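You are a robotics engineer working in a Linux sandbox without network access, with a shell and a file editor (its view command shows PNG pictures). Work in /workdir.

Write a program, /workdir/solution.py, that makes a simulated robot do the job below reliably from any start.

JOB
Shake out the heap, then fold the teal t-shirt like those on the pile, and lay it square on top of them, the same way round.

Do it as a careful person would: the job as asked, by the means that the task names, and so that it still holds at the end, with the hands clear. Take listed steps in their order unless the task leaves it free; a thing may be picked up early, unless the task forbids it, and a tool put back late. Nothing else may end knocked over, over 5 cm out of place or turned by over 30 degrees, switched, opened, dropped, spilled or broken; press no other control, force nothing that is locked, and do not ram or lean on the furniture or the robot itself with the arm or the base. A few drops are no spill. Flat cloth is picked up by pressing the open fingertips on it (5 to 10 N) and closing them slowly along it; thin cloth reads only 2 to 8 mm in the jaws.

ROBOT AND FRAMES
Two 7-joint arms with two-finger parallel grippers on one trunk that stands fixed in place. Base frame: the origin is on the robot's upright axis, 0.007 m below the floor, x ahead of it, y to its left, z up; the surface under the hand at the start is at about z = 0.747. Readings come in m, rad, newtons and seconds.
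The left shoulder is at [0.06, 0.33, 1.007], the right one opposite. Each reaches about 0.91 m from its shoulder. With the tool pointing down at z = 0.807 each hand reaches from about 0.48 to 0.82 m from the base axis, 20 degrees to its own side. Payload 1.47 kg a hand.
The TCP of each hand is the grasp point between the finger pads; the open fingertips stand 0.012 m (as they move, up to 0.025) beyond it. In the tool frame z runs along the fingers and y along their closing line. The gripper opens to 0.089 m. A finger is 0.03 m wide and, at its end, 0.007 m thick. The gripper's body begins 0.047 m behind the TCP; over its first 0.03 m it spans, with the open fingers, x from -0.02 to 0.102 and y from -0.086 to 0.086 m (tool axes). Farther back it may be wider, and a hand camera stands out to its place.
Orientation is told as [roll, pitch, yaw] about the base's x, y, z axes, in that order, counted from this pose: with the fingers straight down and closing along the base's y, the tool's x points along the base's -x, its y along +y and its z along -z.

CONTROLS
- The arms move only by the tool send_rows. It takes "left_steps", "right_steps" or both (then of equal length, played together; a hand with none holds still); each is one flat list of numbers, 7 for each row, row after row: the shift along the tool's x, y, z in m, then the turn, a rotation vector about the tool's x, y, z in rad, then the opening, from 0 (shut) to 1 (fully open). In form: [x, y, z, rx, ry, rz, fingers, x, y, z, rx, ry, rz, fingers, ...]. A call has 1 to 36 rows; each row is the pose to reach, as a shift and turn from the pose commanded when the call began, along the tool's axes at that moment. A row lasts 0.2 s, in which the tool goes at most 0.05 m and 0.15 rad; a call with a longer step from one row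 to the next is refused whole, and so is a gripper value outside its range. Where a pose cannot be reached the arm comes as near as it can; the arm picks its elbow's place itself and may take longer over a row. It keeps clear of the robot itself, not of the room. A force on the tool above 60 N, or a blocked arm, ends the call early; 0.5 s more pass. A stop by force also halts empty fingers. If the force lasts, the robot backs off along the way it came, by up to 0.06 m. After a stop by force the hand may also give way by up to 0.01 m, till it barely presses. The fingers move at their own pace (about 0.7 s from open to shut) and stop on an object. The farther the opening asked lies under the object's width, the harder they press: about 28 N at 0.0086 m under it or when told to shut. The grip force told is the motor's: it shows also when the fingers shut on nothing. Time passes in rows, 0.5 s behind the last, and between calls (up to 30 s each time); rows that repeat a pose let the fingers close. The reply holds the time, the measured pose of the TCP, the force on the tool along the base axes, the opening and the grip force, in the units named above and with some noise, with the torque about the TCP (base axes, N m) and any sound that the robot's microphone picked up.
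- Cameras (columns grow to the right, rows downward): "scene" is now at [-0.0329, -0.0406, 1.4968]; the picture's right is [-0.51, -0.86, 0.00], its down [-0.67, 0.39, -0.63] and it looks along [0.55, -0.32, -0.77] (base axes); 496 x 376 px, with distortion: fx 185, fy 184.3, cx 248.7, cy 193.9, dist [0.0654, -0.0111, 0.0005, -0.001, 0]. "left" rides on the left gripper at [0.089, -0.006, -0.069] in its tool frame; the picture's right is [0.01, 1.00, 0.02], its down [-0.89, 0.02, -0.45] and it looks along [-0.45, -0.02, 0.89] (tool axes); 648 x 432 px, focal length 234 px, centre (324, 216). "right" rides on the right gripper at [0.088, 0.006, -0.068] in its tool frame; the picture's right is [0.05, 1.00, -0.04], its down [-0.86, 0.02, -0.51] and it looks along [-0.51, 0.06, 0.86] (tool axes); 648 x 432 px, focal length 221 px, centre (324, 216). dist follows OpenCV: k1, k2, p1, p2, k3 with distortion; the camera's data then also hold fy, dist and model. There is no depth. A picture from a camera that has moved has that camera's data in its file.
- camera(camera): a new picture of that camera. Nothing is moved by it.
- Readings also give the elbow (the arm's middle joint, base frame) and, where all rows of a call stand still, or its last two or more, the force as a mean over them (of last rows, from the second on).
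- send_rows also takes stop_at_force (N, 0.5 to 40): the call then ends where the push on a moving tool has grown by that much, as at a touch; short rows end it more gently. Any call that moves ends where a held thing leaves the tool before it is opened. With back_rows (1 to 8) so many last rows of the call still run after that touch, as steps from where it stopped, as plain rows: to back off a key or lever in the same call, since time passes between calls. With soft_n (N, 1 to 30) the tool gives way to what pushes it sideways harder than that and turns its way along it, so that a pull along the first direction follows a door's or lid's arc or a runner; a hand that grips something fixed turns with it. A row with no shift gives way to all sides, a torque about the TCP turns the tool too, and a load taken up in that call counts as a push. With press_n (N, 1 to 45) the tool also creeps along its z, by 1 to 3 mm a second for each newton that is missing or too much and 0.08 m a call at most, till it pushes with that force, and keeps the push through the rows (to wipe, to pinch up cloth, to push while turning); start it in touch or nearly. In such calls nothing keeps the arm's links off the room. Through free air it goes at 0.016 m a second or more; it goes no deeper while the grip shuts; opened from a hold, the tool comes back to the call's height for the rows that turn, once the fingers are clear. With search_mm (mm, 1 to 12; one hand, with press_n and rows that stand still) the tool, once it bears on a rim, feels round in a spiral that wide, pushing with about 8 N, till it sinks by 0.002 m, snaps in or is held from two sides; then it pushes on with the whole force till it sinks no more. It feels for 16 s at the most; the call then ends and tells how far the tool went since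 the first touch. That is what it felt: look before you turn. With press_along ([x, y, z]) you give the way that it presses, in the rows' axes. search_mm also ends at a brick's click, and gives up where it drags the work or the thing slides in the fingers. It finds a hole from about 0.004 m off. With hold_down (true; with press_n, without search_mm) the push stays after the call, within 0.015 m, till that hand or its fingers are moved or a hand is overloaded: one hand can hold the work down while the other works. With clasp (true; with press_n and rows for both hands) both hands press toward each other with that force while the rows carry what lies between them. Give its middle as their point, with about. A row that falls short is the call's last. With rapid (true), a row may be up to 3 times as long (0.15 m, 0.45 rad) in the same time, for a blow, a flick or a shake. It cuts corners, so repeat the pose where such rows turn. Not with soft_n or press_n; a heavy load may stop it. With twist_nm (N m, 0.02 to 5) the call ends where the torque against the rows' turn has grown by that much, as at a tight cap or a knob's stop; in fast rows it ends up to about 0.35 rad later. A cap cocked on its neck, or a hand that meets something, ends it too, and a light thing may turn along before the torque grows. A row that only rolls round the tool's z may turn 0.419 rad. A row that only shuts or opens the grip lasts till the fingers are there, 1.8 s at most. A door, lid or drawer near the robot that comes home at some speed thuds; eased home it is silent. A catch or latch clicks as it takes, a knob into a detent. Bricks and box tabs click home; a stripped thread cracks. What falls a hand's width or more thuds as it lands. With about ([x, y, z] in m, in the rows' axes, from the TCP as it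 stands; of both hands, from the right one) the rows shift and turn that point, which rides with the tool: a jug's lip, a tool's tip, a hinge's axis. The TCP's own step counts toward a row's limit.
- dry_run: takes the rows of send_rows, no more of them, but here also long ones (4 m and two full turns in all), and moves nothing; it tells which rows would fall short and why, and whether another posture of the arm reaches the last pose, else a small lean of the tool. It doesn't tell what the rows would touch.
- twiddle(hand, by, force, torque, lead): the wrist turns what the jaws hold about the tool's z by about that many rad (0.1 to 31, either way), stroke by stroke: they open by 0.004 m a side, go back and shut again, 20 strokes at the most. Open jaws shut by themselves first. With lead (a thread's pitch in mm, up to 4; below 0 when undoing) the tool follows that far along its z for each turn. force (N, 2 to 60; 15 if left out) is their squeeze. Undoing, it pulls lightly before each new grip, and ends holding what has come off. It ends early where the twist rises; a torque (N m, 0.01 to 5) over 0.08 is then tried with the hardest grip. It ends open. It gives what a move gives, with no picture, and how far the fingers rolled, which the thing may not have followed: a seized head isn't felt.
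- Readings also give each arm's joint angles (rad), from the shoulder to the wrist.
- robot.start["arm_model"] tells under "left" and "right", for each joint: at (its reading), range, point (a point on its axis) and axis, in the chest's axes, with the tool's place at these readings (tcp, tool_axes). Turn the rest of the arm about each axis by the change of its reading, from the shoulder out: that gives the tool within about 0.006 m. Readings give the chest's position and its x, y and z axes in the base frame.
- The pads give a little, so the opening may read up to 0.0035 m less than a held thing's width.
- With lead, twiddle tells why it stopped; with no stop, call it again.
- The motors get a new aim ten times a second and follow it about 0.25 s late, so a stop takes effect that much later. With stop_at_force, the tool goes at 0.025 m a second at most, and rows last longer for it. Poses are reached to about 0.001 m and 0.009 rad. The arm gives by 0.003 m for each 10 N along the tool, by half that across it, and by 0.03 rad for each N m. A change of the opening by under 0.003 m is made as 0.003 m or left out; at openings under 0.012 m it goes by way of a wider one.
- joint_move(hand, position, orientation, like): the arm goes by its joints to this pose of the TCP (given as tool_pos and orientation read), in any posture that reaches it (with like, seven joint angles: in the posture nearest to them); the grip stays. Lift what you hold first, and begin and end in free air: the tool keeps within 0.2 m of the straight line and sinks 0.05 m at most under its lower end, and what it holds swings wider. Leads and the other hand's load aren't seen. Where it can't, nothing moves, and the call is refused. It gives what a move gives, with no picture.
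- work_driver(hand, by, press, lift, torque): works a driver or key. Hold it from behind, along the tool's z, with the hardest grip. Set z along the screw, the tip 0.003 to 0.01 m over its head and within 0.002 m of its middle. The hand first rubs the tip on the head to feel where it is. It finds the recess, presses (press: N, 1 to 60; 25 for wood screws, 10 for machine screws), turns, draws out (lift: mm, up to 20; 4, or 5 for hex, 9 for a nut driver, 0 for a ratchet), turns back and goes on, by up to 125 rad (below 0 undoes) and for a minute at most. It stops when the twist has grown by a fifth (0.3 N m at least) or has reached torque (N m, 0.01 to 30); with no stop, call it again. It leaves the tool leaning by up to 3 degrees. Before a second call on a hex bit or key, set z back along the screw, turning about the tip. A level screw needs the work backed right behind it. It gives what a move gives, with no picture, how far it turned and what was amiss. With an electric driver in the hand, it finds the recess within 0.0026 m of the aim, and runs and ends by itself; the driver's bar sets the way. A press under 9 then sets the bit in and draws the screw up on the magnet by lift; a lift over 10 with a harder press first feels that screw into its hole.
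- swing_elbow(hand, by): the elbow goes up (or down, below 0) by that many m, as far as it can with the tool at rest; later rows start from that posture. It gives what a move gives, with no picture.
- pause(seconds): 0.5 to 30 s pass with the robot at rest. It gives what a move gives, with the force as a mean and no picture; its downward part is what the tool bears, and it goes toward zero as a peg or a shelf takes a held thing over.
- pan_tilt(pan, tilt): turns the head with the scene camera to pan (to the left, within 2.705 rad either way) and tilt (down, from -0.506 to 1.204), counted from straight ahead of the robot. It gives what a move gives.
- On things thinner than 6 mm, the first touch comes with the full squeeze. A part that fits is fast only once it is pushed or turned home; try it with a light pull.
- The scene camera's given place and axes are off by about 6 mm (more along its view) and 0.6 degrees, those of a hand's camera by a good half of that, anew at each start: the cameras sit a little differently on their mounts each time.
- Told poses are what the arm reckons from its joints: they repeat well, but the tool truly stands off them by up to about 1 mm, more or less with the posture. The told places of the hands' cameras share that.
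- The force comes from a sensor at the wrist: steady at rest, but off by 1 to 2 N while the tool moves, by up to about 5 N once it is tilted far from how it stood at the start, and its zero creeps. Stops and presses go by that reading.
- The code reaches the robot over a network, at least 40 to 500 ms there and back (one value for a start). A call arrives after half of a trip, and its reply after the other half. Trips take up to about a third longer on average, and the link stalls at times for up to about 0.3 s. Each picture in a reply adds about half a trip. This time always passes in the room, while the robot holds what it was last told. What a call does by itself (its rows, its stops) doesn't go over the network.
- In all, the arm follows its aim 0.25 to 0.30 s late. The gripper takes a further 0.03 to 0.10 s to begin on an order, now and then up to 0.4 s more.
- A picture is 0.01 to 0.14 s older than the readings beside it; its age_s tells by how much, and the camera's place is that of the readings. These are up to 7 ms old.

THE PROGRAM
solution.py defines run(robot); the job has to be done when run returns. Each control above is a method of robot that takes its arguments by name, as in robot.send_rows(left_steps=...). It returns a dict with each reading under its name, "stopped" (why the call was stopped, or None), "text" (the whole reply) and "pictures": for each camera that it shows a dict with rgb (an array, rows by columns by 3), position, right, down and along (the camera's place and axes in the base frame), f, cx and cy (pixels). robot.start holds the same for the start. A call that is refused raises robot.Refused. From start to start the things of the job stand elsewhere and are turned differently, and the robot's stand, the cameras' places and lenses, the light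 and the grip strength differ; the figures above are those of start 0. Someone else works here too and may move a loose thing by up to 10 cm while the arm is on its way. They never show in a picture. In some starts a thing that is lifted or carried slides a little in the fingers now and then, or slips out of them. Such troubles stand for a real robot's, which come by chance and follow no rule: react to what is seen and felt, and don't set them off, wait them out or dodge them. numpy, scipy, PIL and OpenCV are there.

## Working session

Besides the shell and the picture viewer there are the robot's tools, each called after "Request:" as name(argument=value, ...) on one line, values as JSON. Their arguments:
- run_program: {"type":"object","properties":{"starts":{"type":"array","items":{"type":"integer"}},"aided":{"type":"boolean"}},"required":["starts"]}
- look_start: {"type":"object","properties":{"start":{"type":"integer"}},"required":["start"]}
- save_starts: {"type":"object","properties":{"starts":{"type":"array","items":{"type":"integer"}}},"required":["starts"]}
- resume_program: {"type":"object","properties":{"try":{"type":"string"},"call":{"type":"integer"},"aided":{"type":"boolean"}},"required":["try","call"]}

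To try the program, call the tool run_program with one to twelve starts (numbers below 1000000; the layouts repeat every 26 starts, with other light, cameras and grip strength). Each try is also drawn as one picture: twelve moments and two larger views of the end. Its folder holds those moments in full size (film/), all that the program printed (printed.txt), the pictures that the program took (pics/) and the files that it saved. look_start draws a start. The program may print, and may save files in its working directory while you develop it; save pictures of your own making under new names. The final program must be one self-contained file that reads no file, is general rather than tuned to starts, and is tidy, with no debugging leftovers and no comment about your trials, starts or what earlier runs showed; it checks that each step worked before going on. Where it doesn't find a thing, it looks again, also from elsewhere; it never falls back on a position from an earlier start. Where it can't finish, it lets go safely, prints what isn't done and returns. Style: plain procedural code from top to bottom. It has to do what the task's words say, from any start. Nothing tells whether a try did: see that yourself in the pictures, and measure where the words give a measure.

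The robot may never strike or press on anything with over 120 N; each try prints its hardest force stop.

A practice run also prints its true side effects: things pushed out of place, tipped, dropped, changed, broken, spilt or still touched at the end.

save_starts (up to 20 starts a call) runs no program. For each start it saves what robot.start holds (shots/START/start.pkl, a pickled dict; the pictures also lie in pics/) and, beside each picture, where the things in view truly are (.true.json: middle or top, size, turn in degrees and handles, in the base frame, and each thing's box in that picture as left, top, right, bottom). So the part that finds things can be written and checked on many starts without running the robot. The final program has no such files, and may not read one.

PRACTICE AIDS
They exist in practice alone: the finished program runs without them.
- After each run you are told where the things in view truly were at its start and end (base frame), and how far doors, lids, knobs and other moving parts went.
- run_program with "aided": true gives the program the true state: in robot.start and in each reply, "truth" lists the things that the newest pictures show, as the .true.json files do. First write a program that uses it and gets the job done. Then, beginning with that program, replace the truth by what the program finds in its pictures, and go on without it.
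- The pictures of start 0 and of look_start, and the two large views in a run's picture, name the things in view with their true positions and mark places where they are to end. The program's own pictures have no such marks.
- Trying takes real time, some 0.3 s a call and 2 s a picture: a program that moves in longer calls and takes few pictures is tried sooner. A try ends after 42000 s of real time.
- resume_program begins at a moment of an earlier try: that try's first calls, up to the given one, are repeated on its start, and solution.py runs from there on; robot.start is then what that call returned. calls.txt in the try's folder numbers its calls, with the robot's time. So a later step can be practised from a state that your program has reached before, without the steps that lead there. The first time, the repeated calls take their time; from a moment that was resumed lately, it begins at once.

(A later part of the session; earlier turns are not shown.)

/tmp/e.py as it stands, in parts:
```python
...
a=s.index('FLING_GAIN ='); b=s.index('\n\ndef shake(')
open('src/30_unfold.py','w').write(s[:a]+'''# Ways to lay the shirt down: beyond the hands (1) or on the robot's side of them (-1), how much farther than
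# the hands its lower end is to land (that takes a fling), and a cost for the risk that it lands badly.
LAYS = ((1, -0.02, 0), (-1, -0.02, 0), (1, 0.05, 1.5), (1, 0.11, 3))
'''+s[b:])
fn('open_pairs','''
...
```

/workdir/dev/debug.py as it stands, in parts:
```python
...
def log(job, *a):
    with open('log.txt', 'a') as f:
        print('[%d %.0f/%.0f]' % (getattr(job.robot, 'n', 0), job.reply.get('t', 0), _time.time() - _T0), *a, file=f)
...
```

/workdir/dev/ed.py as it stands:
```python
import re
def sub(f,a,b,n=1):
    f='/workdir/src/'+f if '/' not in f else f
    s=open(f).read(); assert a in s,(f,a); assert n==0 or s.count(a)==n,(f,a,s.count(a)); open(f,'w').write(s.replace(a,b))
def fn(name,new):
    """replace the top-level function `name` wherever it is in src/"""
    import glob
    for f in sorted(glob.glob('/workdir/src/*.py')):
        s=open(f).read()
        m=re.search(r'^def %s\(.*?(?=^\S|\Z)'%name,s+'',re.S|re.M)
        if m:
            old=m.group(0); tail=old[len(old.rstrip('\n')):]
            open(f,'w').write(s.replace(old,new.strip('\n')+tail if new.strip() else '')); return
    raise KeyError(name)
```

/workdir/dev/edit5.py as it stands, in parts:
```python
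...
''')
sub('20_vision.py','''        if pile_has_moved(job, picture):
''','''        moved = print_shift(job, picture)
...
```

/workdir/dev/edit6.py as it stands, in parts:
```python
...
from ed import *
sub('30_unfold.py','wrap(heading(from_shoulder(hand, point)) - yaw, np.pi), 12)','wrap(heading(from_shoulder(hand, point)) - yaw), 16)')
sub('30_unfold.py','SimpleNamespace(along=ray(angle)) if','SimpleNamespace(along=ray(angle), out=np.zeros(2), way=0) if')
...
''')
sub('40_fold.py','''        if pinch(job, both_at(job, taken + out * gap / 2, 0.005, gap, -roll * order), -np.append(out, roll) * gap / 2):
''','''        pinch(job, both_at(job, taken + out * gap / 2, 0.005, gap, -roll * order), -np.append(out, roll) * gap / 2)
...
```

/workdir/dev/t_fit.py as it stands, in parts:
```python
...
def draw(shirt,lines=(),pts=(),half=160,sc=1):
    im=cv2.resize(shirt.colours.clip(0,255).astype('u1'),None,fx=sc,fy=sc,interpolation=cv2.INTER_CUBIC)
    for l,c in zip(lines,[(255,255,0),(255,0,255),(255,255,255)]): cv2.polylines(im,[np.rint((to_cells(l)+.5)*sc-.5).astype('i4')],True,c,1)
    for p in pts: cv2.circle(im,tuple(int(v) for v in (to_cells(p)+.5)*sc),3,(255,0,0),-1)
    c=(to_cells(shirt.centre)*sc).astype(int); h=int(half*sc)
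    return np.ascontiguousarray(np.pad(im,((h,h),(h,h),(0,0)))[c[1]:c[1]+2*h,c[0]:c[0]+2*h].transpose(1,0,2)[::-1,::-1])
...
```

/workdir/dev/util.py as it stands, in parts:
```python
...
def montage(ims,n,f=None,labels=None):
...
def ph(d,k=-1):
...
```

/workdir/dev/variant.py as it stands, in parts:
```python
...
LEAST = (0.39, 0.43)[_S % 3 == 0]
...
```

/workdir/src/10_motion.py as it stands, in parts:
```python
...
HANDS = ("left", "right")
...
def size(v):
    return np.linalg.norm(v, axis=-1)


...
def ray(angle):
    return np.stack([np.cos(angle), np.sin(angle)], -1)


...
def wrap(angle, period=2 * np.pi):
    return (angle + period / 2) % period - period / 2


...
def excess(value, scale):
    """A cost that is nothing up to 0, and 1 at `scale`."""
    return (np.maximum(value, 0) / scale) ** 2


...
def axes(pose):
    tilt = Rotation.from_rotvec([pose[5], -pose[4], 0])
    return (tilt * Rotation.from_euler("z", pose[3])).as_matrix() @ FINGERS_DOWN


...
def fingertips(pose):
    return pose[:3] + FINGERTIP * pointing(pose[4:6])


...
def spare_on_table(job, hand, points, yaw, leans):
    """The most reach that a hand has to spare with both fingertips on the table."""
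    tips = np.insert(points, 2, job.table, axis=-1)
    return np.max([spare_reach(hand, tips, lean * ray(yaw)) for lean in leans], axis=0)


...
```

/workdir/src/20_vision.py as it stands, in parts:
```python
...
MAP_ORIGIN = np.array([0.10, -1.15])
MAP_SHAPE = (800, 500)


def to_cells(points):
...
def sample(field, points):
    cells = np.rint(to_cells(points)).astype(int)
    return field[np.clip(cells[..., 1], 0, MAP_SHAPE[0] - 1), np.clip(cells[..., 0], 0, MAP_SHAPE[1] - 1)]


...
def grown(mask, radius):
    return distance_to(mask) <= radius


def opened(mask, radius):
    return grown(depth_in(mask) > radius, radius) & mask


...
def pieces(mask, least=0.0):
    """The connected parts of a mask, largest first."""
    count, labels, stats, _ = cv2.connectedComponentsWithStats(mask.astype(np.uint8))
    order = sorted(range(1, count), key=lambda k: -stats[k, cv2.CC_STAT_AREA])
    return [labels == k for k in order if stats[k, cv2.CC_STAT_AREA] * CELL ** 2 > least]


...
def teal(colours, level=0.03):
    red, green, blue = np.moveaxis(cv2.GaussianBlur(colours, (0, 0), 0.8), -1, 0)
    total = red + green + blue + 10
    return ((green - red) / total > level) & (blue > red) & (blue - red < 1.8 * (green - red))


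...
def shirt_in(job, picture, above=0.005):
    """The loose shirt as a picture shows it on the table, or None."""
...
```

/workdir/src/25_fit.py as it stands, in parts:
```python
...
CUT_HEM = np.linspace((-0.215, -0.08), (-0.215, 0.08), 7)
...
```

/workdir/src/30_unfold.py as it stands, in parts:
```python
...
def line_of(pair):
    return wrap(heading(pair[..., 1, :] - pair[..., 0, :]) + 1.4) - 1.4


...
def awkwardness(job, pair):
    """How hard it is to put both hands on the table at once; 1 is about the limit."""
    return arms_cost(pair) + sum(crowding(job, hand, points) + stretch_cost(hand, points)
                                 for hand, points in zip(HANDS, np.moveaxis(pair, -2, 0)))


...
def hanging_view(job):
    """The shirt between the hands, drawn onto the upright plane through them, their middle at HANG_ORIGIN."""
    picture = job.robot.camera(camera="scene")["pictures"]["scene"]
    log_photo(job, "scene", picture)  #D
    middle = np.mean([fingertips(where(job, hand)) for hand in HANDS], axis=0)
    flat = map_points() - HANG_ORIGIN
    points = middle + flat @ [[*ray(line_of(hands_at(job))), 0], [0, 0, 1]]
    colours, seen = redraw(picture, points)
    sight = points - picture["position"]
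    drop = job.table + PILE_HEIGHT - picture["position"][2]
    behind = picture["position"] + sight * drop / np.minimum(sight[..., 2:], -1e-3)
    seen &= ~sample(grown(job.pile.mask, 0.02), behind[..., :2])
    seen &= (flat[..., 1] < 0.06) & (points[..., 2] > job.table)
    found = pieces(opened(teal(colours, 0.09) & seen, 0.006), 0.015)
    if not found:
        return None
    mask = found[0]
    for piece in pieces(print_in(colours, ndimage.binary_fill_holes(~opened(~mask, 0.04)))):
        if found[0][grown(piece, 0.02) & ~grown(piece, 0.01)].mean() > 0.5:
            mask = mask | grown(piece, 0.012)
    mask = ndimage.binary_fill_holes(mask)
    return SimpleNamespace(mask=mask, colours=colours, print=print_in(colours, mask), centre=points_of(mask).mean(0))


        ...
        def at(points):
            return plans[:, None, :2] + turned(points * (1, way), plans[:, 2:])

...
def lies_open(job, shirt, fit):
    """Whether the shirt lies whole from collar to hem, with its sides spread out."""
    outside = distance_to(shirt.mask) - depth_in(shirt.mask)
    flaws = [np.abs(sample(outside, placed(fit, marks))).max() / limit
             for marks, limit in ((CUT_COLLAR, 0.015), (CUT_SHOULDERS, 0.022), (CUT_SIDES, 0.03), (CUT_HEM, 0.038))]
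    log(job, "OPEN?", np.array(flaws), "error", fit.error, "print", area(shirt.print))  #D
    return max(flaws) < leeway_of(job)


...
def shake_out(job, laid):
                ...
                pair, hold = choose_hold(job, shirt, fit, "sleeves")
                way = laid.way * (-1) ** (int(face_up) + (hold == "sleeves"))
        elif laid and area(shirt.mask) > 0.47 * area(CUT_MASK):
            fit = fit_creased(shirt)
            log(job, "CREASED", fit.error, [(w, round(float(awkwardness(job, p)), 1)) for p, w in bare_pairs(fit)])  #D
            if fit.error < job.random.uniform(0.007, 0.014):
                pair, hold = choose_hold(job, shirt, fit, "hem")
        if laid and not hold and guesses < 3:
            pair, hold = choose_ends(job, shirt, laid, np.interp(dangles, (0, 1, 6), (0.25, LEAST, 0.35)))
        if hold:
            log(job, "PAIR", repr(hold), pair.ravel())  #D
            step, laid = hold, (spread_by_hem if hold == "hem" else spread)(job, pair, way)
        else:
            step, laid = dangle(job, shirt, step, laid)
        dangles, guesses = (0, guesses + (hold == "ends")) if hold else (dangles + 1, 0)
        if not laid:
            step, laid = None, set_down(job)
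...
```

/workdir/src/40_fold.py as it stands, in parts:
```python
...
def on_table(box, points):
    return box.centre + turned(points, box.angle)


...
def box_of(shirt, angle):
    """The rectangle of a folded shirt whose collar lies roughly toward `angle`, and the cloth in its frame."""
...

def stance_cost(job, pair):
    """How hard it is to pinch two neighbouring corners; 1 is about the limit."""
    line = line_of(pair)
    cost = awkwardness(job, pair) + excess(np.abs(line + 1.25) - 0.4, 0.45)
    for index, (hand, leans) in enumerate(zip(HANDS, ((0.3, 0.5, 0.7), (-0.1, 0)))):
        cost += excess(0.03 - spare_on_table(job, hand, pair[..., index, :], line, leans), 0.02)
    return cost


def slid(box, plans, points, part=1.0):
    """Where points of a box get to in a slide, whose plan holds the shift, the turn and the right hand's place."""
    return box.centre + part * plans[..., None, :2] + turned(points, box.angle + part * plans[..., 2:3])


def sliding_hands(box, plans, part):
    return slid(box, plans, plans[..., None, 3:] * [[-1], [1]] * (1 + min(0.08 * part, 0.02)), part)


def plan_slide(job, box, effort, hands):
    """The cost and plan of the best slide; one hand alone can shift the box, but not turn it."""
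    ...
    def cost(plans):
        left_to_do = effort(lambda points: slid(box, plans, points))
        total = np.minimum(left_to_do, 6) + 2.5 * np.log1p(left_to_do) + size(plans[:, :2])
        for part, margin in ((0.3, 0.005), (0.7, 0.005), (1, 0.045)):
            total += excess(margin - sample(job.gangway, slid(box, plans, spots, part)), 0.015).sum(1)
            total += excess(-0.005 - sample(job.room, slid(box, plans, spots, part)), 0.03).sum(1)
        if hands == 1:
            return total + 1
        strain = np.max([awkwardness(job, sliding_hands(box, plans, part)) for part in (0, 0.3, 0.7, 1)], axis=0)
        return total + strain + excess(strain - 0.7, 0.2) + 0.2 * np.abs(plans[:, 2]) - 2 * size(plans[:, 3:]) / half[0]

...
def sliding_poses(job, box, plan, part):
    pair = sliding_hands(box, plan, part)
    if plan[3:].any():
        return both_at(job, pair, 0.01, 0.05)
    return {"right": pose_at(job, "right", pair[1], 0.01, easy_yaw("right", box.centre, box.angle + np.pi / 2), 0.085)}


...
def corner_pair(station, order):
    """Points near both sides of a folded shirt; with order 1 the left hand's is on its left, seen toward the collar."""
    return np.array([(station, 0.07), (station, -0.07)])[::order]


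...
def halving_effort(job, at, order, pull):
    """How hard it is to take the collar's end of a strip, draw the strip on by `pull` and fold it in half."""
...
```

```bash
cd /workdir && cat > dev/t_clear.py <<'E'
from t_fit import *
pat=re.compile(r'([lr]) \[([^\]]*)\] F\[([^\]]*)\]')
R=[]
for d in sorted(glob.glob('runs/0*_start*')):
    if int(d[5:8])<28 or not os.path.exists(d+'/log.txt'): continue
    try: job=ph(d[5:])[0]
    except: continue
    if not hasattr(job,'elbowroom'): continue
    for l in open(d+'/log.txt'):
        if ' mv ' not in l: continue
        for x in pat.findall(l):
            P=np.array(x[1].split()+[0],float); F=np.array(eval(x[2]))
            if P[2]-job.table>0.06: continue
            A=axes(P)
            # body corners
            pts=np.array([(x_,y,z) for x_ in (-0.025,0.04,0.1) for y in (-0.086,0,0.086) for z in (-0.047,-0.08,-.11)])@A.T+P[:3]
            low=pts[pts[:,2]-job.table<0.085]
            if not len(low): continue
            c=sample(job.elbowroom,low[:,:2])
            if c.min()<0.025: R.append((c.min(),d[5:],l.split(']')[0],x[0],P[:6].round(2),F,'h %.3f'%(low[c<=c.min()+.002,2].min()-job.table),'tip %.3f'%sample(job.elbowroom,fingertips(P)[:2]),'press' in l))
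for r in sorted(R,key=lambda r:r[0]): print('%.3f'%r[0],*r[1:])
E
python3 dev/t_clear.py | head -50; python3 - <<'E'
import json,glob
for f in sorted(glob.glob('/workdir/shots/[57]/pics/*scene.true.json')):
    for t in json.load(open(f)) if isinstance(json.load(open(f)),list) else json.load(open(f))['things']:
        if 'basket' in t['name'] or 'dish' in t['name']: print(t)
E
```

```text
0.000 028_start79 [52 175/1836 r [ 0.65 -0.53  0.78 -1.4  -0.   -0.  ] [0.  0.5 0.1] h 0.084 tip 0.099 False
0.000 028_start79 [111 322/3289 l [ 0.69 -0.19  0.78 -1.41  0.2  -0.88] [3.9 0.6 8.8] h 0.084 tip 0.139 True
0.000 028_start80 [46 140/1236 r [ 0.63 -0.53  0.77 -0.88  0.    0.  ] [ 0.1 -0.1 -0.1] h 0.080 tip 0.099 False
0.000 028_start80 [47 145/1313 r [ 0.63 -0.53  0.76 -0.89  0.01  0.  ] [1.3 0.4 6.9] h 0.075 tip 0.097 True
0.000 028_start80 [96 265/2655 r [ 0.67 -0.11  0.77  0.3   0.    0.  ] [0. 0. 0.] h 0.081 tip 0.102 False
0.000 028_start80 [97 268/2698 r [ 0.68 -0.13  0.76  0.3   0.    0.  ] [-0.6  1.9  6.3] h 0.074 tip 0.119 True
0.000 028_start80 [183 491/4682 r [ 0.69 -0.12  0.77  0.26  0.   -0.  ] [-0.3 -0.1 -0.4] h 0.081 tip 0.102 False
0.000 028_start81 [186 557/5236 r [ 0.72 -0.15  0.76  0.43  0.    0.  ] [ 0.5 -0.6 -1.1] h 0.078 tip 0.121 False
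0.000 028_start82 [59 200/2073 r [ 0.71 -0.63  0.76 -0.94  0.02 -0.03] [-0.4  0.1  0.2] h 0.083 tip 0.112 False
0.000 028_start82 [60 209/2267 r [ 0.72 -0.63  0.76 -0.94  0.03 -0.03] [0.2 0.6 7.5] h 0.078 tip 0.110 True
0.000 028_start82 [98 315/3350 r [ 0.76 -0.51  0.76 -0.2   0.08 -0.02] [-0.6 -1.4  6.8] h 0.083 tip 0.087 True
0.000 028_start83 [30 99/928 r [ 0.67 -0.56  0.78 -1.31  0.   -0.  ] [ 0.4  0.6 -0.1] h 0.082 tip 0.126 False
0.000 028_start83 [35 117/978 l [ 0.58 -0.1   0.78 -2.01  0.   -0.  ] [-0.1 -0.3  0.1] h 0.081 tip 0.072 False
0.000 028_start83 [36 126/1120 l [ 0.58 -0.1   0.77 -2.01  0.01 -0.01] [1.1 0.1 7.9] h 0.075 tip 0.072 True
0.000 028_start83 [41 143/1400 l [ 0.56 -0.07  0.78 -1.19 -0.   -0.  ] [ 0.  -0.3 -0.2] h 0.082 tip 0.102 False
0.000 028_start84 [105 381/3996 l [ 0.68 -0.2   0.78 -1.31  0.2  -0.57] [ 1.3 -1.1  1.6] h 0.064 tip 0.054 False
0.000 028_start84 [106 390/4121 l [ 0.68 -0.21  0.78 -1.31  0.2  -0.58] [ 1.3 -0.7  9.3] h 0.058 tip 0.048 True
0.000 028_start84 [138 471/4814 r [ 0.68 -0.2   0.78  0.23  0.    0.  ] [-0.4  0.   0.1] h 0.081 tip 0.054 False
0.000 028_start84 [139 474/4862 r [ 0.68 -0.22  0.78  0.24  0.    0.  ] [-1.   1.9  7. ] h 0.075 tip 0.052 True
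0.000 028_start85 [71 242/2463 r [ 0.55 -0.66  0.78 -0.99  0.   -0.  ] [ 0.6 -0.3 -0.8] h 0.082 tip 0.119 False
0.000 028_start85 [72 251/2575 r [ 0.55 -0.66  0.77 -0.99  0.   -0.  ] [-1.  -1.1  7.1] h 0.072 tip 0.118 True
0.000 028_start85 [77 269/2877 r [ 0.58 -0.64  0.78 -1.53  0.    0.  ] [ 0.8  0.1 -0.7] h 0.081 tip 0.109 False
0.000 028_start85 [96 334/3399 r [ 0.57 -0.16  0.78  0.27  0.   -0.01] [ 0.5 -0.3 -0.4] h 0.079 tip 0.094 False
0.000 028_start85 [97 338/3436 r [ 0.57 -0.17  0.78  0.28  0.    0.  ] [0.1 1.3 6.5] h 0.074 tip 0.093 True
0.000 028_start86 [49 154/1433 r [ 0.76 -0.41  0.77 -1.3   0.    0.  ] [-0.3  0.  -0.2] h 0.083 tip 0.086 False
0.000 028_start86 [54 170/1491 r [ 0.56 -0.55  0.76  0.35 -0.   -0.  ] [-0.1  0.1  0.4] h 0.080 tip 0.116 False
0.000 028_start86 [55 172/1555 r [ 0.56 -0.53  0.76  0.35  0.01  0.  ] [ 0.7 -2.1  7. ] h 0.078 tip 0.116 True
0.000 028_start87 [31 96/867 r [ 0.44 -0.63  0.77 -1.18 -0.   -0.  ] [0.1 0.5 0.3] h 0.083 tip 0.122 False
0.000 028_start87 [44 142/1287 r [ 0.64 -0.58  0.77 -1.43 -0.   -0.  ] [-0.1  0.2  0.1] h 0.081 tip 0.097 False
0.000 028_start87 [121 387/3881 r [ 0.65 -0.58  0.77 -1.4  -0.    0.  ] [-0.3  0.6 -0.2] h 0.082 tip 0.099 False
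0.000 028_start88 [69 234/2304 r [ 0.58 -0.15  0.78  0.55  0.   -0.  ] [ 0.1 -0.1  0.4] h 0.080 tip 0.068 False
0.000 028_start88 [70 238/2350 r [ 0.59 -0.16  0.77  0.55  0.   -0.  ] [-1.5  1.1  7.3] h 0.075 tip 0.072 True
0.000 028_start89 [80 232/2196 r [ 0.66 -0.29  0.77  0.15  0.    0.  ] [ 0.1  0.5 -0.2] h 0.080 tip 0.072 False
0.000 028_start89 [81 235/2244 r [ 0.67 -0.3   0.77  0.14  0.    0.  ] [-1.1  2.3  7.8] h 0.074 tip 0.088 True
0.000 028_start89 [98 274/2424 r [ 0.66 -0.29  0.77  0.77 -0.    0.  ] [-0.2  0.2 -0.3] h 0.080 tip 0.076 False
0.000 028_start89 [99 287/2593 r [ 0.67 -0.29  0.77  0.78  0.01  0.  ] [-0.2  0.3  6.7] h 0.074 tip 0.076 True
0.000 028_start89 [130 402/3783 l [ 0.61 -0.29  0.77 -1.17  0.25 -0.59] [0.3 0.  0.2] h 0.057 tip 0.101 False
0.000 028_start89 [131 411/3895 l [ 0.61 -0.3   0.77 -1.17  0.26 -0.6 ] [-1.6  1.   7.5] h 0.079 tip 0.109 True
0.000 028_start89 [171 519/4790 r [ 0.63 -0.63  0.77  0.44  0.    0.  ] [-0.5  0.4 -0.4] h 0.080 tip 0.068 False
0.000 029_start104 [69 230/3836 r [ 0.56 -0.64  0.78 -0.99 -0.    0.  ] [0.5 0.2 0.2] h 0.079 tip 0.108 False
0.000 029_start104 [70 238/4055 r [ 0.57 -0.63  0.78 -0.99  0.   -0.  ] [1.8 0.4 6.8] h 0.075 tip 0.104 True
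0.000 029_start104 [75 256/4412 l [ 0.55 -0.02  0.78 -1.19  0.   -0.  ] [-0.1 -0.4  0. ] h 0.083 tip 0.084 False
0.000 029_start104 [86 296/4974 r [ 0.72 -0.5   0.78 -1.4   0.   -0.01] [ 0.   0.1 -0.1] h 0.084 tip 0.096 False
0.000 029_start105 [45 142/2314 r [ 0.64 -0.53  0.78 -1.39  0.   -0.  ] [-0.3  0.1 -0.3] h 0.082 tip 0.102 False
0.000 029_start106 [64 220/3363 r [ 0.62 -0.58  0.77 -0.91 -0.   -0.  ] [-0.5  0.1  0.3] h 0.080 tip 0.086 False
0.000 029_start106 [65 225/3464 r [ 0.63 -0.58  0.76 -0.91  0.01  0.  ] [-1.1  1.2  8.3] h 0.074 tip 0.082 True
0.000 029_start106 [70 244/3956 r [ 0.64 -0.51  0.77 -1.47  0.   -0.  ] [-0.3  0.4  0.2] h 0.084 tip 0.092 False
0.000 029_start108 [92 322/4842 r [ 0.7  -0.61  0.76 -0.88 -0.    0.  ] [-0.4 -0.6  0.3] h 0.077 tip 0.130 False
0.000 029_start108 [93 326/4941 r [ 0.71 -0.61  0.76 -0.88  0.01  0.  ] [0.1 1.2 7.8] h 0.074 tip 0.124 True
0.000 029_start108 [103 361/5433 l [ 0.69 -0.16  0.77 -0.99  0.25 -0.32] [0.4 0.9 0.4] h 0.073 tip 0.083 False
{'name': 'white basket', 'centre': [0.788, 0.002, 0.775], 'size': [0.3, 0.23, 0.06], 'yaw': -98.0, 'tilt': 0, 'foot_top_z': [0.745, 0.805], 'box': [136, 154, 203, 201]}Traceback (most recent call last):
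  File "/workdir/dev/t_clear.py", line 21, in <module>
    for r in sorted(R,key=lambda r:r[0]): print('%.3f'%r[0],*r[1:])
                                          ~~~~~^^^^^^^^^^^^^^^^^^^^
BrokenPipeError: [Errno 32] Broken pipe
```

```bash
cd /workdir && sed -i 's/<0.085\]/<0.068]/' dev/t_clear.py && python3 dev/t_clear.py | grep False | cut -c1-140
```

```text
0.000 028_start84 [105 381/3996 l [ 0.68 -0.2   0.78 -1.31  0.2  -0.57] [ 1.3 -1.1  1.6] h 0.064 tip 0.054 False
0.000 030_start136 [138 404/3734 l [ 0.65 -0.21  0.78 -1.38  0.09 -0.63] [-0.1  0.6  0.6] h 0.053 tip 0.078 False
0.000 032_start160 [66 179/767 r [ 0.42 -0.67  0.75 -2.1  -0.01  0.  ] [-6.4 -1.  -1.6] h 0.064 tip 0.105 False
0.000 032_start160 [98 258/848 r [ 0.42 -0.68  0.75 -2.14 -0.01  0.  ] [-6.8 -0.6 -1.3] h 0.061 tip 0.099 False
0.000 032_start161 [118 354/2998 l [ 0.69 -0.22  0.79 -1.25  0.24 -0.79] [-2.3 -5.  11.3] h 0.056 tip 0.098 False
0.000 032_start162 [128 389/3878 l [ 0.67 -0.2   0.78 -1.38  0.1  -0.67] [ 0.4 -0.9  2.4] h 0.051 tip 0.064 False
0.000 032_start163 [137 438/4105 l [ 0.64 -0.25  0.79 -1.46  0.07 -0.76] [-0.4 -0.8  5.3] h 0.054 tip 0.075 False
0.000 033_start188 [112 299/2283 l [ 0.66 -0.21  0.78 -1.41  0.09 -0.69] [ 0.5 -0.9  1. ] h 0.050 tip 0.068 False
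0.000 033_start189 [117 361/2894 l [ 0.64 -0.25  0.8  -1.48  0.08 -0.84] [-3.1  0.7 13.8] h 0.061 tip 0.068 False
0.000 033_start189 [123 384/3050 l [ 0.64 -0.25  0.79 -1.48  0.08 -0.83] [-2.7  0.2 12. ] h 0.057 tip 0.072 False
0.002 028_start89 [130 402/3783 l [ 0.61 -0.29  0.77 -1.17  0.25 -0.59] [0.3 0.  0.2] h 0.057 tip 0.101 False
0.004 033_start193 [154 509/4418 l [ 0.62 -0.28  0.78 -1.41  0.1  -0.75] [ 0.7 -2.5  1.2] h 0.052 tip 0.089 False
0.006 032_start160 [58 159/748 r [ 0.42 -0.71  0.75 -0.75 -0.01  0.  ] [-6.  -1.6 -1.7] h 0.063 tip 0.092 False
0.007 033_start187 [120 335/2741 l [ 0.67 -0.23  0.78 -1.18  0.23 -0.63] [-0.5  0.7 -0.3] h 0.054 tip 0.105 False
0.009 032_start160 [50 139/729 r [ 0.41 -0.65  0.75 -2.01 -0.01  0.01] [-5.5 -0.3 -1.3] h 0.063 tip 0.118 False
0.009 032_start160 [90 237/826 r [ 0.43 -0.73  0.75 -0.76 -0.01  0.  ] [-5.4 -1.5 -2.4] h 0.065 tip 0.090 False
0.012 032_start160 [82 218/807 r [ 0.41 -0.69  0.74 -0.46  0.    0.  ] [-0.7  0.   0.3] h 0.052 tip 0.094 False
0.012 032_start160 [106 278/868 r [ 0.43 -0.73  0.75 -0.74 -0.01 -0.  ] [-6.6 -0.7 -1.5] h 0.062 tip 0.091 False
0.013 032_start160 [74 199/788 r [ 0.41 -0.68  0.74 -0.46 -0.   -0.  ] [-2.4 -0.5  0. ] h 0.054 tip 0.096 False
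0.018 032_start160 [43 121/712 r [ 0.41 -0.63  0.75 -1.86 -0.   -0.  ] [-3.8 -0.9  0.2] h 0.062 tip 0.132 False
0.019 030_start134 [156 422/3897 l [ 0.67 -0.18  0.77 -1.    0.21 -0.38] [-0.3 -0.4 -0.5] h 0.063 tip 0.114 False
0.023 032_start161 [148 446/3821 l [ 0.56 -0.18  0.78 -1.7  -0.18 -0.23] [-0.7 -0.7 -0.3] h 0.063 tip 0.117 False
0.024 033_start186 [86 290/2808 r [ 0.84 -0.45  0.77 -1.06  0.39  0.03] [ 0.2 -0.7  1.1] h 0.066 tip 0.108 False
0.024 033_start187 [150 419/3664 l [ 0.56 -0.18  0.78 -1.73 -0.19 -0.26] [-0.5  0.5  1. ] h 0.063 tip 0.116 False
0.025 028_start79 [119 344/3403 l [ 0.71 -0.18  0.78 -1.48  0.17 -0.85] [ 2.1 -1.5  3.9] h 0.054 tip 0.122 False
```

```bash
cd /workdir && cat > dev/edit7.py <<'E'
from ed import *
sub('30_unfold.py',"    found = pieces(opened(teal(colours, 0.09) & seen, 0.006), 0.015)\n","""    surely_cloth = teal(colours) & (size(flat + (0, 0.07)) < 0.07)
    cast = np.median(colours[surely_cloth], axis=0) / TEAL if surely_cloth.any() else 1
    found = pieces(opened(teal(colours / cast, 0.07) & seen, 0.006), 0.015)
""")
sub('30_unfold.py',"grown(piece, 0.02) & ~grown(piece, 0.01)].mean() > 0.5","grown(piece, 0.026) & ~grown(piece, 0.016)].mean() > 0.5")
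sub('30_unfold.py',"mask | grown(piece, 0.012)","mask | grown(piece, 0.016)")
sub('20_vision.py',"MAP_SHAPE = (800, 500)\n","MAP_SHAPE = (800, 500)\nTEAL = (56, 90, 88)\n")
sub('30_unfold.py',"(0.25, LEAST, 0.35)","(0.25, 0.41, 0.35)")
sub('30_unfold.py',"(CUT_HEM, 0.038)","(CUT_HEM, 0.03)")
sub('40_fold.py',"BITE","0.029")
fn('stance_cost','''
def closeness_cost(job, pair, margin):
    """How hard it is for the hands to work side by side, leaning apart with a margin of reach; 1 is about the limit."""
    line = line_of(pair)
    cost = awkwardness(job, pair) + excess(0.1 - sample(job.elbowroom, pair[..., 0, :] - 0.06 * ray(line)), 0.015)
    for index, (hand, leans) in enumerate(zip(HANDS, ((0.3, 0.5, 0.7), (-0.1, 0)))):
        cost += excess(margin - spare_on_table(job, hand, pair[..., index, :], line, leans), 0.015)
    return cost


def stance_cost(job, pair):
    """How hard it is to pinch two neighbouring corners."""
    return closeness_cost(job, pair, 0.03) + excess(np.abs(line_of(pair) + 1.25) - 0.4, 0.45)
''')
sub('40_fold.py',"        strain = np.max([awkwardness(job, sliding_hands(box, plans, part)) for part in (0, 0.3, 0.7, 1)], axis=0)\n        return total + strain + excess(strain - 0.7, 0.2) + 0.2 * np.abs(plans[:, 2]) - 2 * size(plans[:, 3:]) / half[0]",
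"        strain = np.max([closeness_cost(job, sliding_hands(box, plans, part)) for part in (0, 0.3, 0.7, 1)], axis=0)\n        leverage = size(plans[:, 3:]) / half[0]\n        return total + strain + excess(strain - 0.7, 0.2) + 0.2 * np.abs(plans[:, 2]) - 2 * leverage")
sub('40_fold.py','def closeness_cost(job, pair, margin):\n    """How hard it is for the hands to work side by side, leaning apart with a margin of reach; 1 is about the limit."""','def closeness_cost(job, pair):\n    """How hard it is for the hands to work side by side, leaning apart; 1 is about the limit."""')
sub('40_fold.py','excess(margin - spare_on_table','excess(0.03 - spare_on_table')
sub('40_fold.py','closeness_cost(job, pair, 0.03)','closeness_cost(job, pair)')
E
python3 dev/edit7.py; cat dev/t_slide.py
```

```text
from t_fit import *
import builtins
def halve_effort(job):
    s=src(); a=s.index('    ways = [(end, order, pull)'); b=s.index('    strip = bring_to_hand(job, strip, lambda')
    G=dict(globals(),job=job); import textwrap; exec(textwrap.dedent(s[a:b]),G); return G['ways'],G['effort']
for a in sys.argv[1:]:
    d,k=a.split(':'); job,p,T=ph(d,int(k)); sh=shirt_in(job,p,0.014)
    box=box_of(sh,heading(np.array(T['neck'][:2])-sh.centre)); ways,eff=halve_effort(job)
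    E=lambda at: np.min([eff(at,*w) for w in ways],axis=0); s=a[-5:]+' %s %.2f'%(box.centre,box.angle)
    for i in range(4):
        plan=min((plan_slide(job,box,E,h) for h in (1,2)),key=lambda x:x[0])[1]
        now,then=(E(lambda q: slid(box,plan,q,part)) for part in (0,1))
        if now<1.2*then+.7: break
        s+=' | %.1f>%.1f %s'%(now,then,np.round(plan[:3],2)); box.centre=box.centre+plan[:2]; box.angle+=plan[2]
    w=min(ways,key=lambda w: eff(lambda q:on_table(box,q),*w))
    print(s,'=> %.1f'%now,w,'left reach %.2f %.2f'%tuple(size(from_shoulder('left',on_table(box,corner_pair(w[0]*st,w[1]))[0])) for st in (0.19,w[2]-0.185)))
```

```bash
cd /workdir && cat > dev/t_slide.py <<'E'
from t_fit import *
def sim(job,box,E):
    s=''
    for i in range(5):
        c,plan=min((plan_slide(job,box,E,h) for h in (1,2)),key=lambda x:x[0])
        now,then=(E(lambda q: slid(box,plan,q,part)) for part in (0,1))
        if now<1.2*then+1+.5*i: break
        s+=' | %.1f>%.1f %s'%(now,then,np.round(plan[:3],2))
        if plan[3:].any():
            P=[sliding_poses(job,box,plan,t) for t in (0,.5,1)]
            s+=' line %.2f..%.2f lean %.2f st %.1f'%(P[0]['left'][3],P[2]['left'][3],min((p['left'][4:6]-p['right'][4:6])@ray(p['left'][3]) for p in P),max(closeness_cost(job,sliding_hands(box,plan,t)) for t in (0,.5,1)))
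        box.centre=box.centre+plan[:2]; box.angle+=plan[2]
    return s+' => %.1f'%now
for d in sorted(glob.glob('runs/%s*'%sys.argv[1])):
    k=0;first=True;halved=False
    for l in open(d+'/log.txt'):
        if ' photo ' in l: k=int(l.split(' photo ')[1].split()[0])
        if 'OPEN?' in l: first=True;halved=False
        if '] HALVE' in l: first=True;halved=True
        if '] AIM' in l and first:
            first=False
            job,p,T=ph(d[5:],k); sh=shirt_in(job,p,0.014)
            box=box_of(sh,float(l.split(']')[2].split()[0]))
            if halved:
                order = 1 if abs(wrap(job.pile.angle - 0.4)) < 1.52 else -1
                print('   packet',sim(job,box,lambda at: stance_cost(job, at(corner_pair(0.09, order)))))
            else:
                ways = [(order, pull) for order in (1, -1) for pull in (0, 0.03, 0.06, 0.09, 0.12)]
                r=sim(job,box,lambda at: np.min([halving_effort(job, at, *way) for way in ways], axis=0))
                w=min(ways, key=lambda way: halving_effort(job, lambda points: on_table(box, points), *way))
                pr=on_table(box,corner_pair(.18,w[0]))
                print(d[14:],'strip',r,w,'clear %.3f'%sample(job.elbowroom,pr[0]-.06*ray(line_of(pr))))
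E
time python3 dev/t_slide.py 033
```

```text
182 strip  | 3.7>0.7 [-0.03  0.    0.  ] => 0.7 (1, 0.03) clear 0.099
   packet  | 433.7>76.5 [-0.    0.15  1.28] line -2.33..-1.05 lean 0.27 st 0.3 | 76.5>0.1 [0.01 0.01 1.48] line -2.49..-1.01 lean 0.34 st 0.5 => 0.1
183 strip  => 0.6 (1, 0.03) clear 0.096
   packet  | 237.6>77.8 [0.   0.13 1.34] line -2.36..-1.02 lean 0.29 st 0.7 | 77.8>0.1 [0.05 0.01 1.46] line -2.43..-0.97 lean 0.29 st 0.5 => 0.1
185 strip  | 19.6>0.9 [-0.04  0.06  0.  ] => 0.9 (1, 0.09) clear 0.095
   packet  | 457.6>213.9 [-0.06  0.02  0.85] line -1.92..-1.08 lean 0.38 st 0.1 | 213.9>1.0 [-0.02  0.01  1.26] line -2.25..-0.99 lean 0.38 st 0.8 => 1.0
187 strip  | 24.0>11.1 [-0.02  0.02  0.  ] => 11.1 (1, 0.03) clear 0.063
   packet  | 567.7>157.6 [ 0.03  0.19 -0.65] line -1.89..-2.54 lean 0.35 st 0.2 | 157.6>47.5 [-0.02 -0.01 -1.59] line -1.02..-2.62 lean 0.38 st 0.4 | 47.5>0.0 [ 0.03 -0.   -0.76] line -1.13..-1.90 lean 0.36 st 0.0 => 0.0
188 strip  | 37.0>0.8 [-0.05  0.05  0.  ] => 0.8 (1, 0.06) clear 0.095
   packet  | 448.6>142.2 [ 0.06  0.1  -0.7 ] line -1.83..-2.53 lean 0.42 st 0.0 | 142.2>24.9 [-0.02  0.01 -1.58] line -1.05..-2.63 lean 0.31 st 0.6 | 24.9>0.0 [ 0.01 -0.03 -0.6 ] line -1.25..-1.85 lean 0.25 st 0.0 => 0.0
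189 strip  | 45.3>2.7 [-0.06  0.04  0.  ] | 2.7>0.8 [ 0.02 -0.04  0.25] line -2.23..-1.98 lean 0.47 st 0.3 => 0.8 (1, 0.06) clear 0.098
190 strip  | 4.6>0.2 [-0.05 -0.01 -0.16] line -1.95..-2.11 lean 0.10 st 0.0 => 0.2 (1, 0) clear 0.101
191 strip  | 6.0>0.4 [-0.05  0.1   0.  ] => 0.4 (-1, 0) clear 0.437
   packet  | 80.6>0.0 [-0.23  0.   -0.1 ] line -1.02..-1.13 lean 0.41 st 0.4 => 0.0
192 strip  | 10.5>1.2 [-0.04  0.01  0.  ] => 1.2 (1, 0.03) clear 0.096
   packet  | 420.1>144.7 [ 0.07  0.09 -0.55] line -1.92..-2.47 lean 0.36 st 0.6 | 144.7>50.1 [ 0.   -0.01 -1.5 ] line -1.08..-2.58 lean 0.34 st 0.3 | 50.1>0.0 [ 0.   -0.   -0.81] line -1.15..-1.96 lean 0.32 st 0.0 => 0.0
193 strip  | 30.9>1.7 [-0.07  0.04  0.  ] => 1.7 (1, 0.09) clear 0.095
   packet  | 496.8>136.3 [-0.02  0.13  1.07] line -2.23..-1.16 lean 0.27 st 0.6 => 136.3
real	0m27.272s
user	0m27.330s
sys	0m0.192s
```

```bash
cd /workdir && python3 - <<'E'
s=open('dev/t_slide.py').read()
s=s.replace("        if now<1.2*then+1+.5*i: break\n","""        if now<1.2*then+1+.5*i:
            if now>4:
                print('STUCK',box.centre,box.angle,job.pile.centre,job.pile.angle,[plan_slide(job,box,E,h) for h in (1,2)],then)
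                im=np.dstack([job.free*120+job.top*60,job.pile.mask*200+job.top*60,job.top*60]).astype('f4')
                IM.append(draw(SimpleNamespace(colours=im,centre=box.centre),[on_table(box,np.array([(1,1),(1,-1),(-1,-1),(-1,1),(1,1),(0.5,0),(1,-1)])*(box.length/2,box.width/2))],[],220))
            break
""").replace("def sim","IM=[]\ndef sim")+"\nif IM: montage(IM,4,'view/a.png')\n"
open('dev/t_slide.py','w').write(s)
E
python3 dev/t_slide.py '03[023]' | grep -A1 STUCK | cut -c1-300
```

```text
STUCK [ 0.597 -0.347] 0.5573222971246876 [ 0.508 -0.102] -0.8723202519940045 [(np.float64(18.424045347120057), array([ 0.032, -0.03 ,  0.   ,  0.   ,  0.   ])), (np.float64(15.501549977266079), array([ 0.042, -0.03 ,  0.23 , -0.089, -0.11 ]))] 35.740863219978884
134 strip  => 10.9 (1, 0.03) clear 0.080
STUCK [ 0.547 -0.427] 3.048741222979741 [ 0.508 -0.102] -0.8723202519940045 [(np.float64(23.143309679382803), array([0.057, 0.03 , 0.   , 0.   , 0.   ])), (np.float64(21.180150216792768), array([ 0.054,  0.031,  0.023, -0.053,  0.096]))] 563.9368783159264
   packet  => 565.3
--
STUCK [ 0.55  -0.388] 0.40277478987860516 [0.43  0.013] 0.20395781917960853 [(np.float64(14.721576489199792), array([0.   , 0.011, 0.   , 0.   , 0.   ])), (np.float64(52.32521748486037), array([-0.034,  0.12 ,  0.279, -0.022, -0.055]))] 18.0872454898916
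161 strip  => 18.3 (1, 0) clear 0.064
--
STUCK [ 0.523 -0.378] 0.34663824760847817 [0.429 0.013] 0.20388583143273387 [(np.float64(14.863833562841023), array([0.005, 0.002, 0.   , 0.   , 0.   ])), (np.float64(37.92619566649941), array([ 0.015, -0.008,  0.228, -0.028, -0.052]))] 13.57914214329019
187 strip  | 24.0>11.1 [-0.02  0.02  0.  ] => 11.1 (1, 0.03) clear 0.063
--
STUCK [ 0.349 -0.263] -1.8782900226655055 [ 0.427 -0.066] 0.3086236538568663 [(np.float64(19.315966794706775), array([-0.,  0.,  0.,  0.,  0.])), (np.float64(16.763724896121378), array([ 0.001, -0.011,  0.09 ,  0.068,  0.042]))] 125.84088409711119
   packet  | 496.8>136.3 [-0.02  0.13  1.07] line -2.23..-1.16 lean 0.27 st 0.6 => 136.3
```

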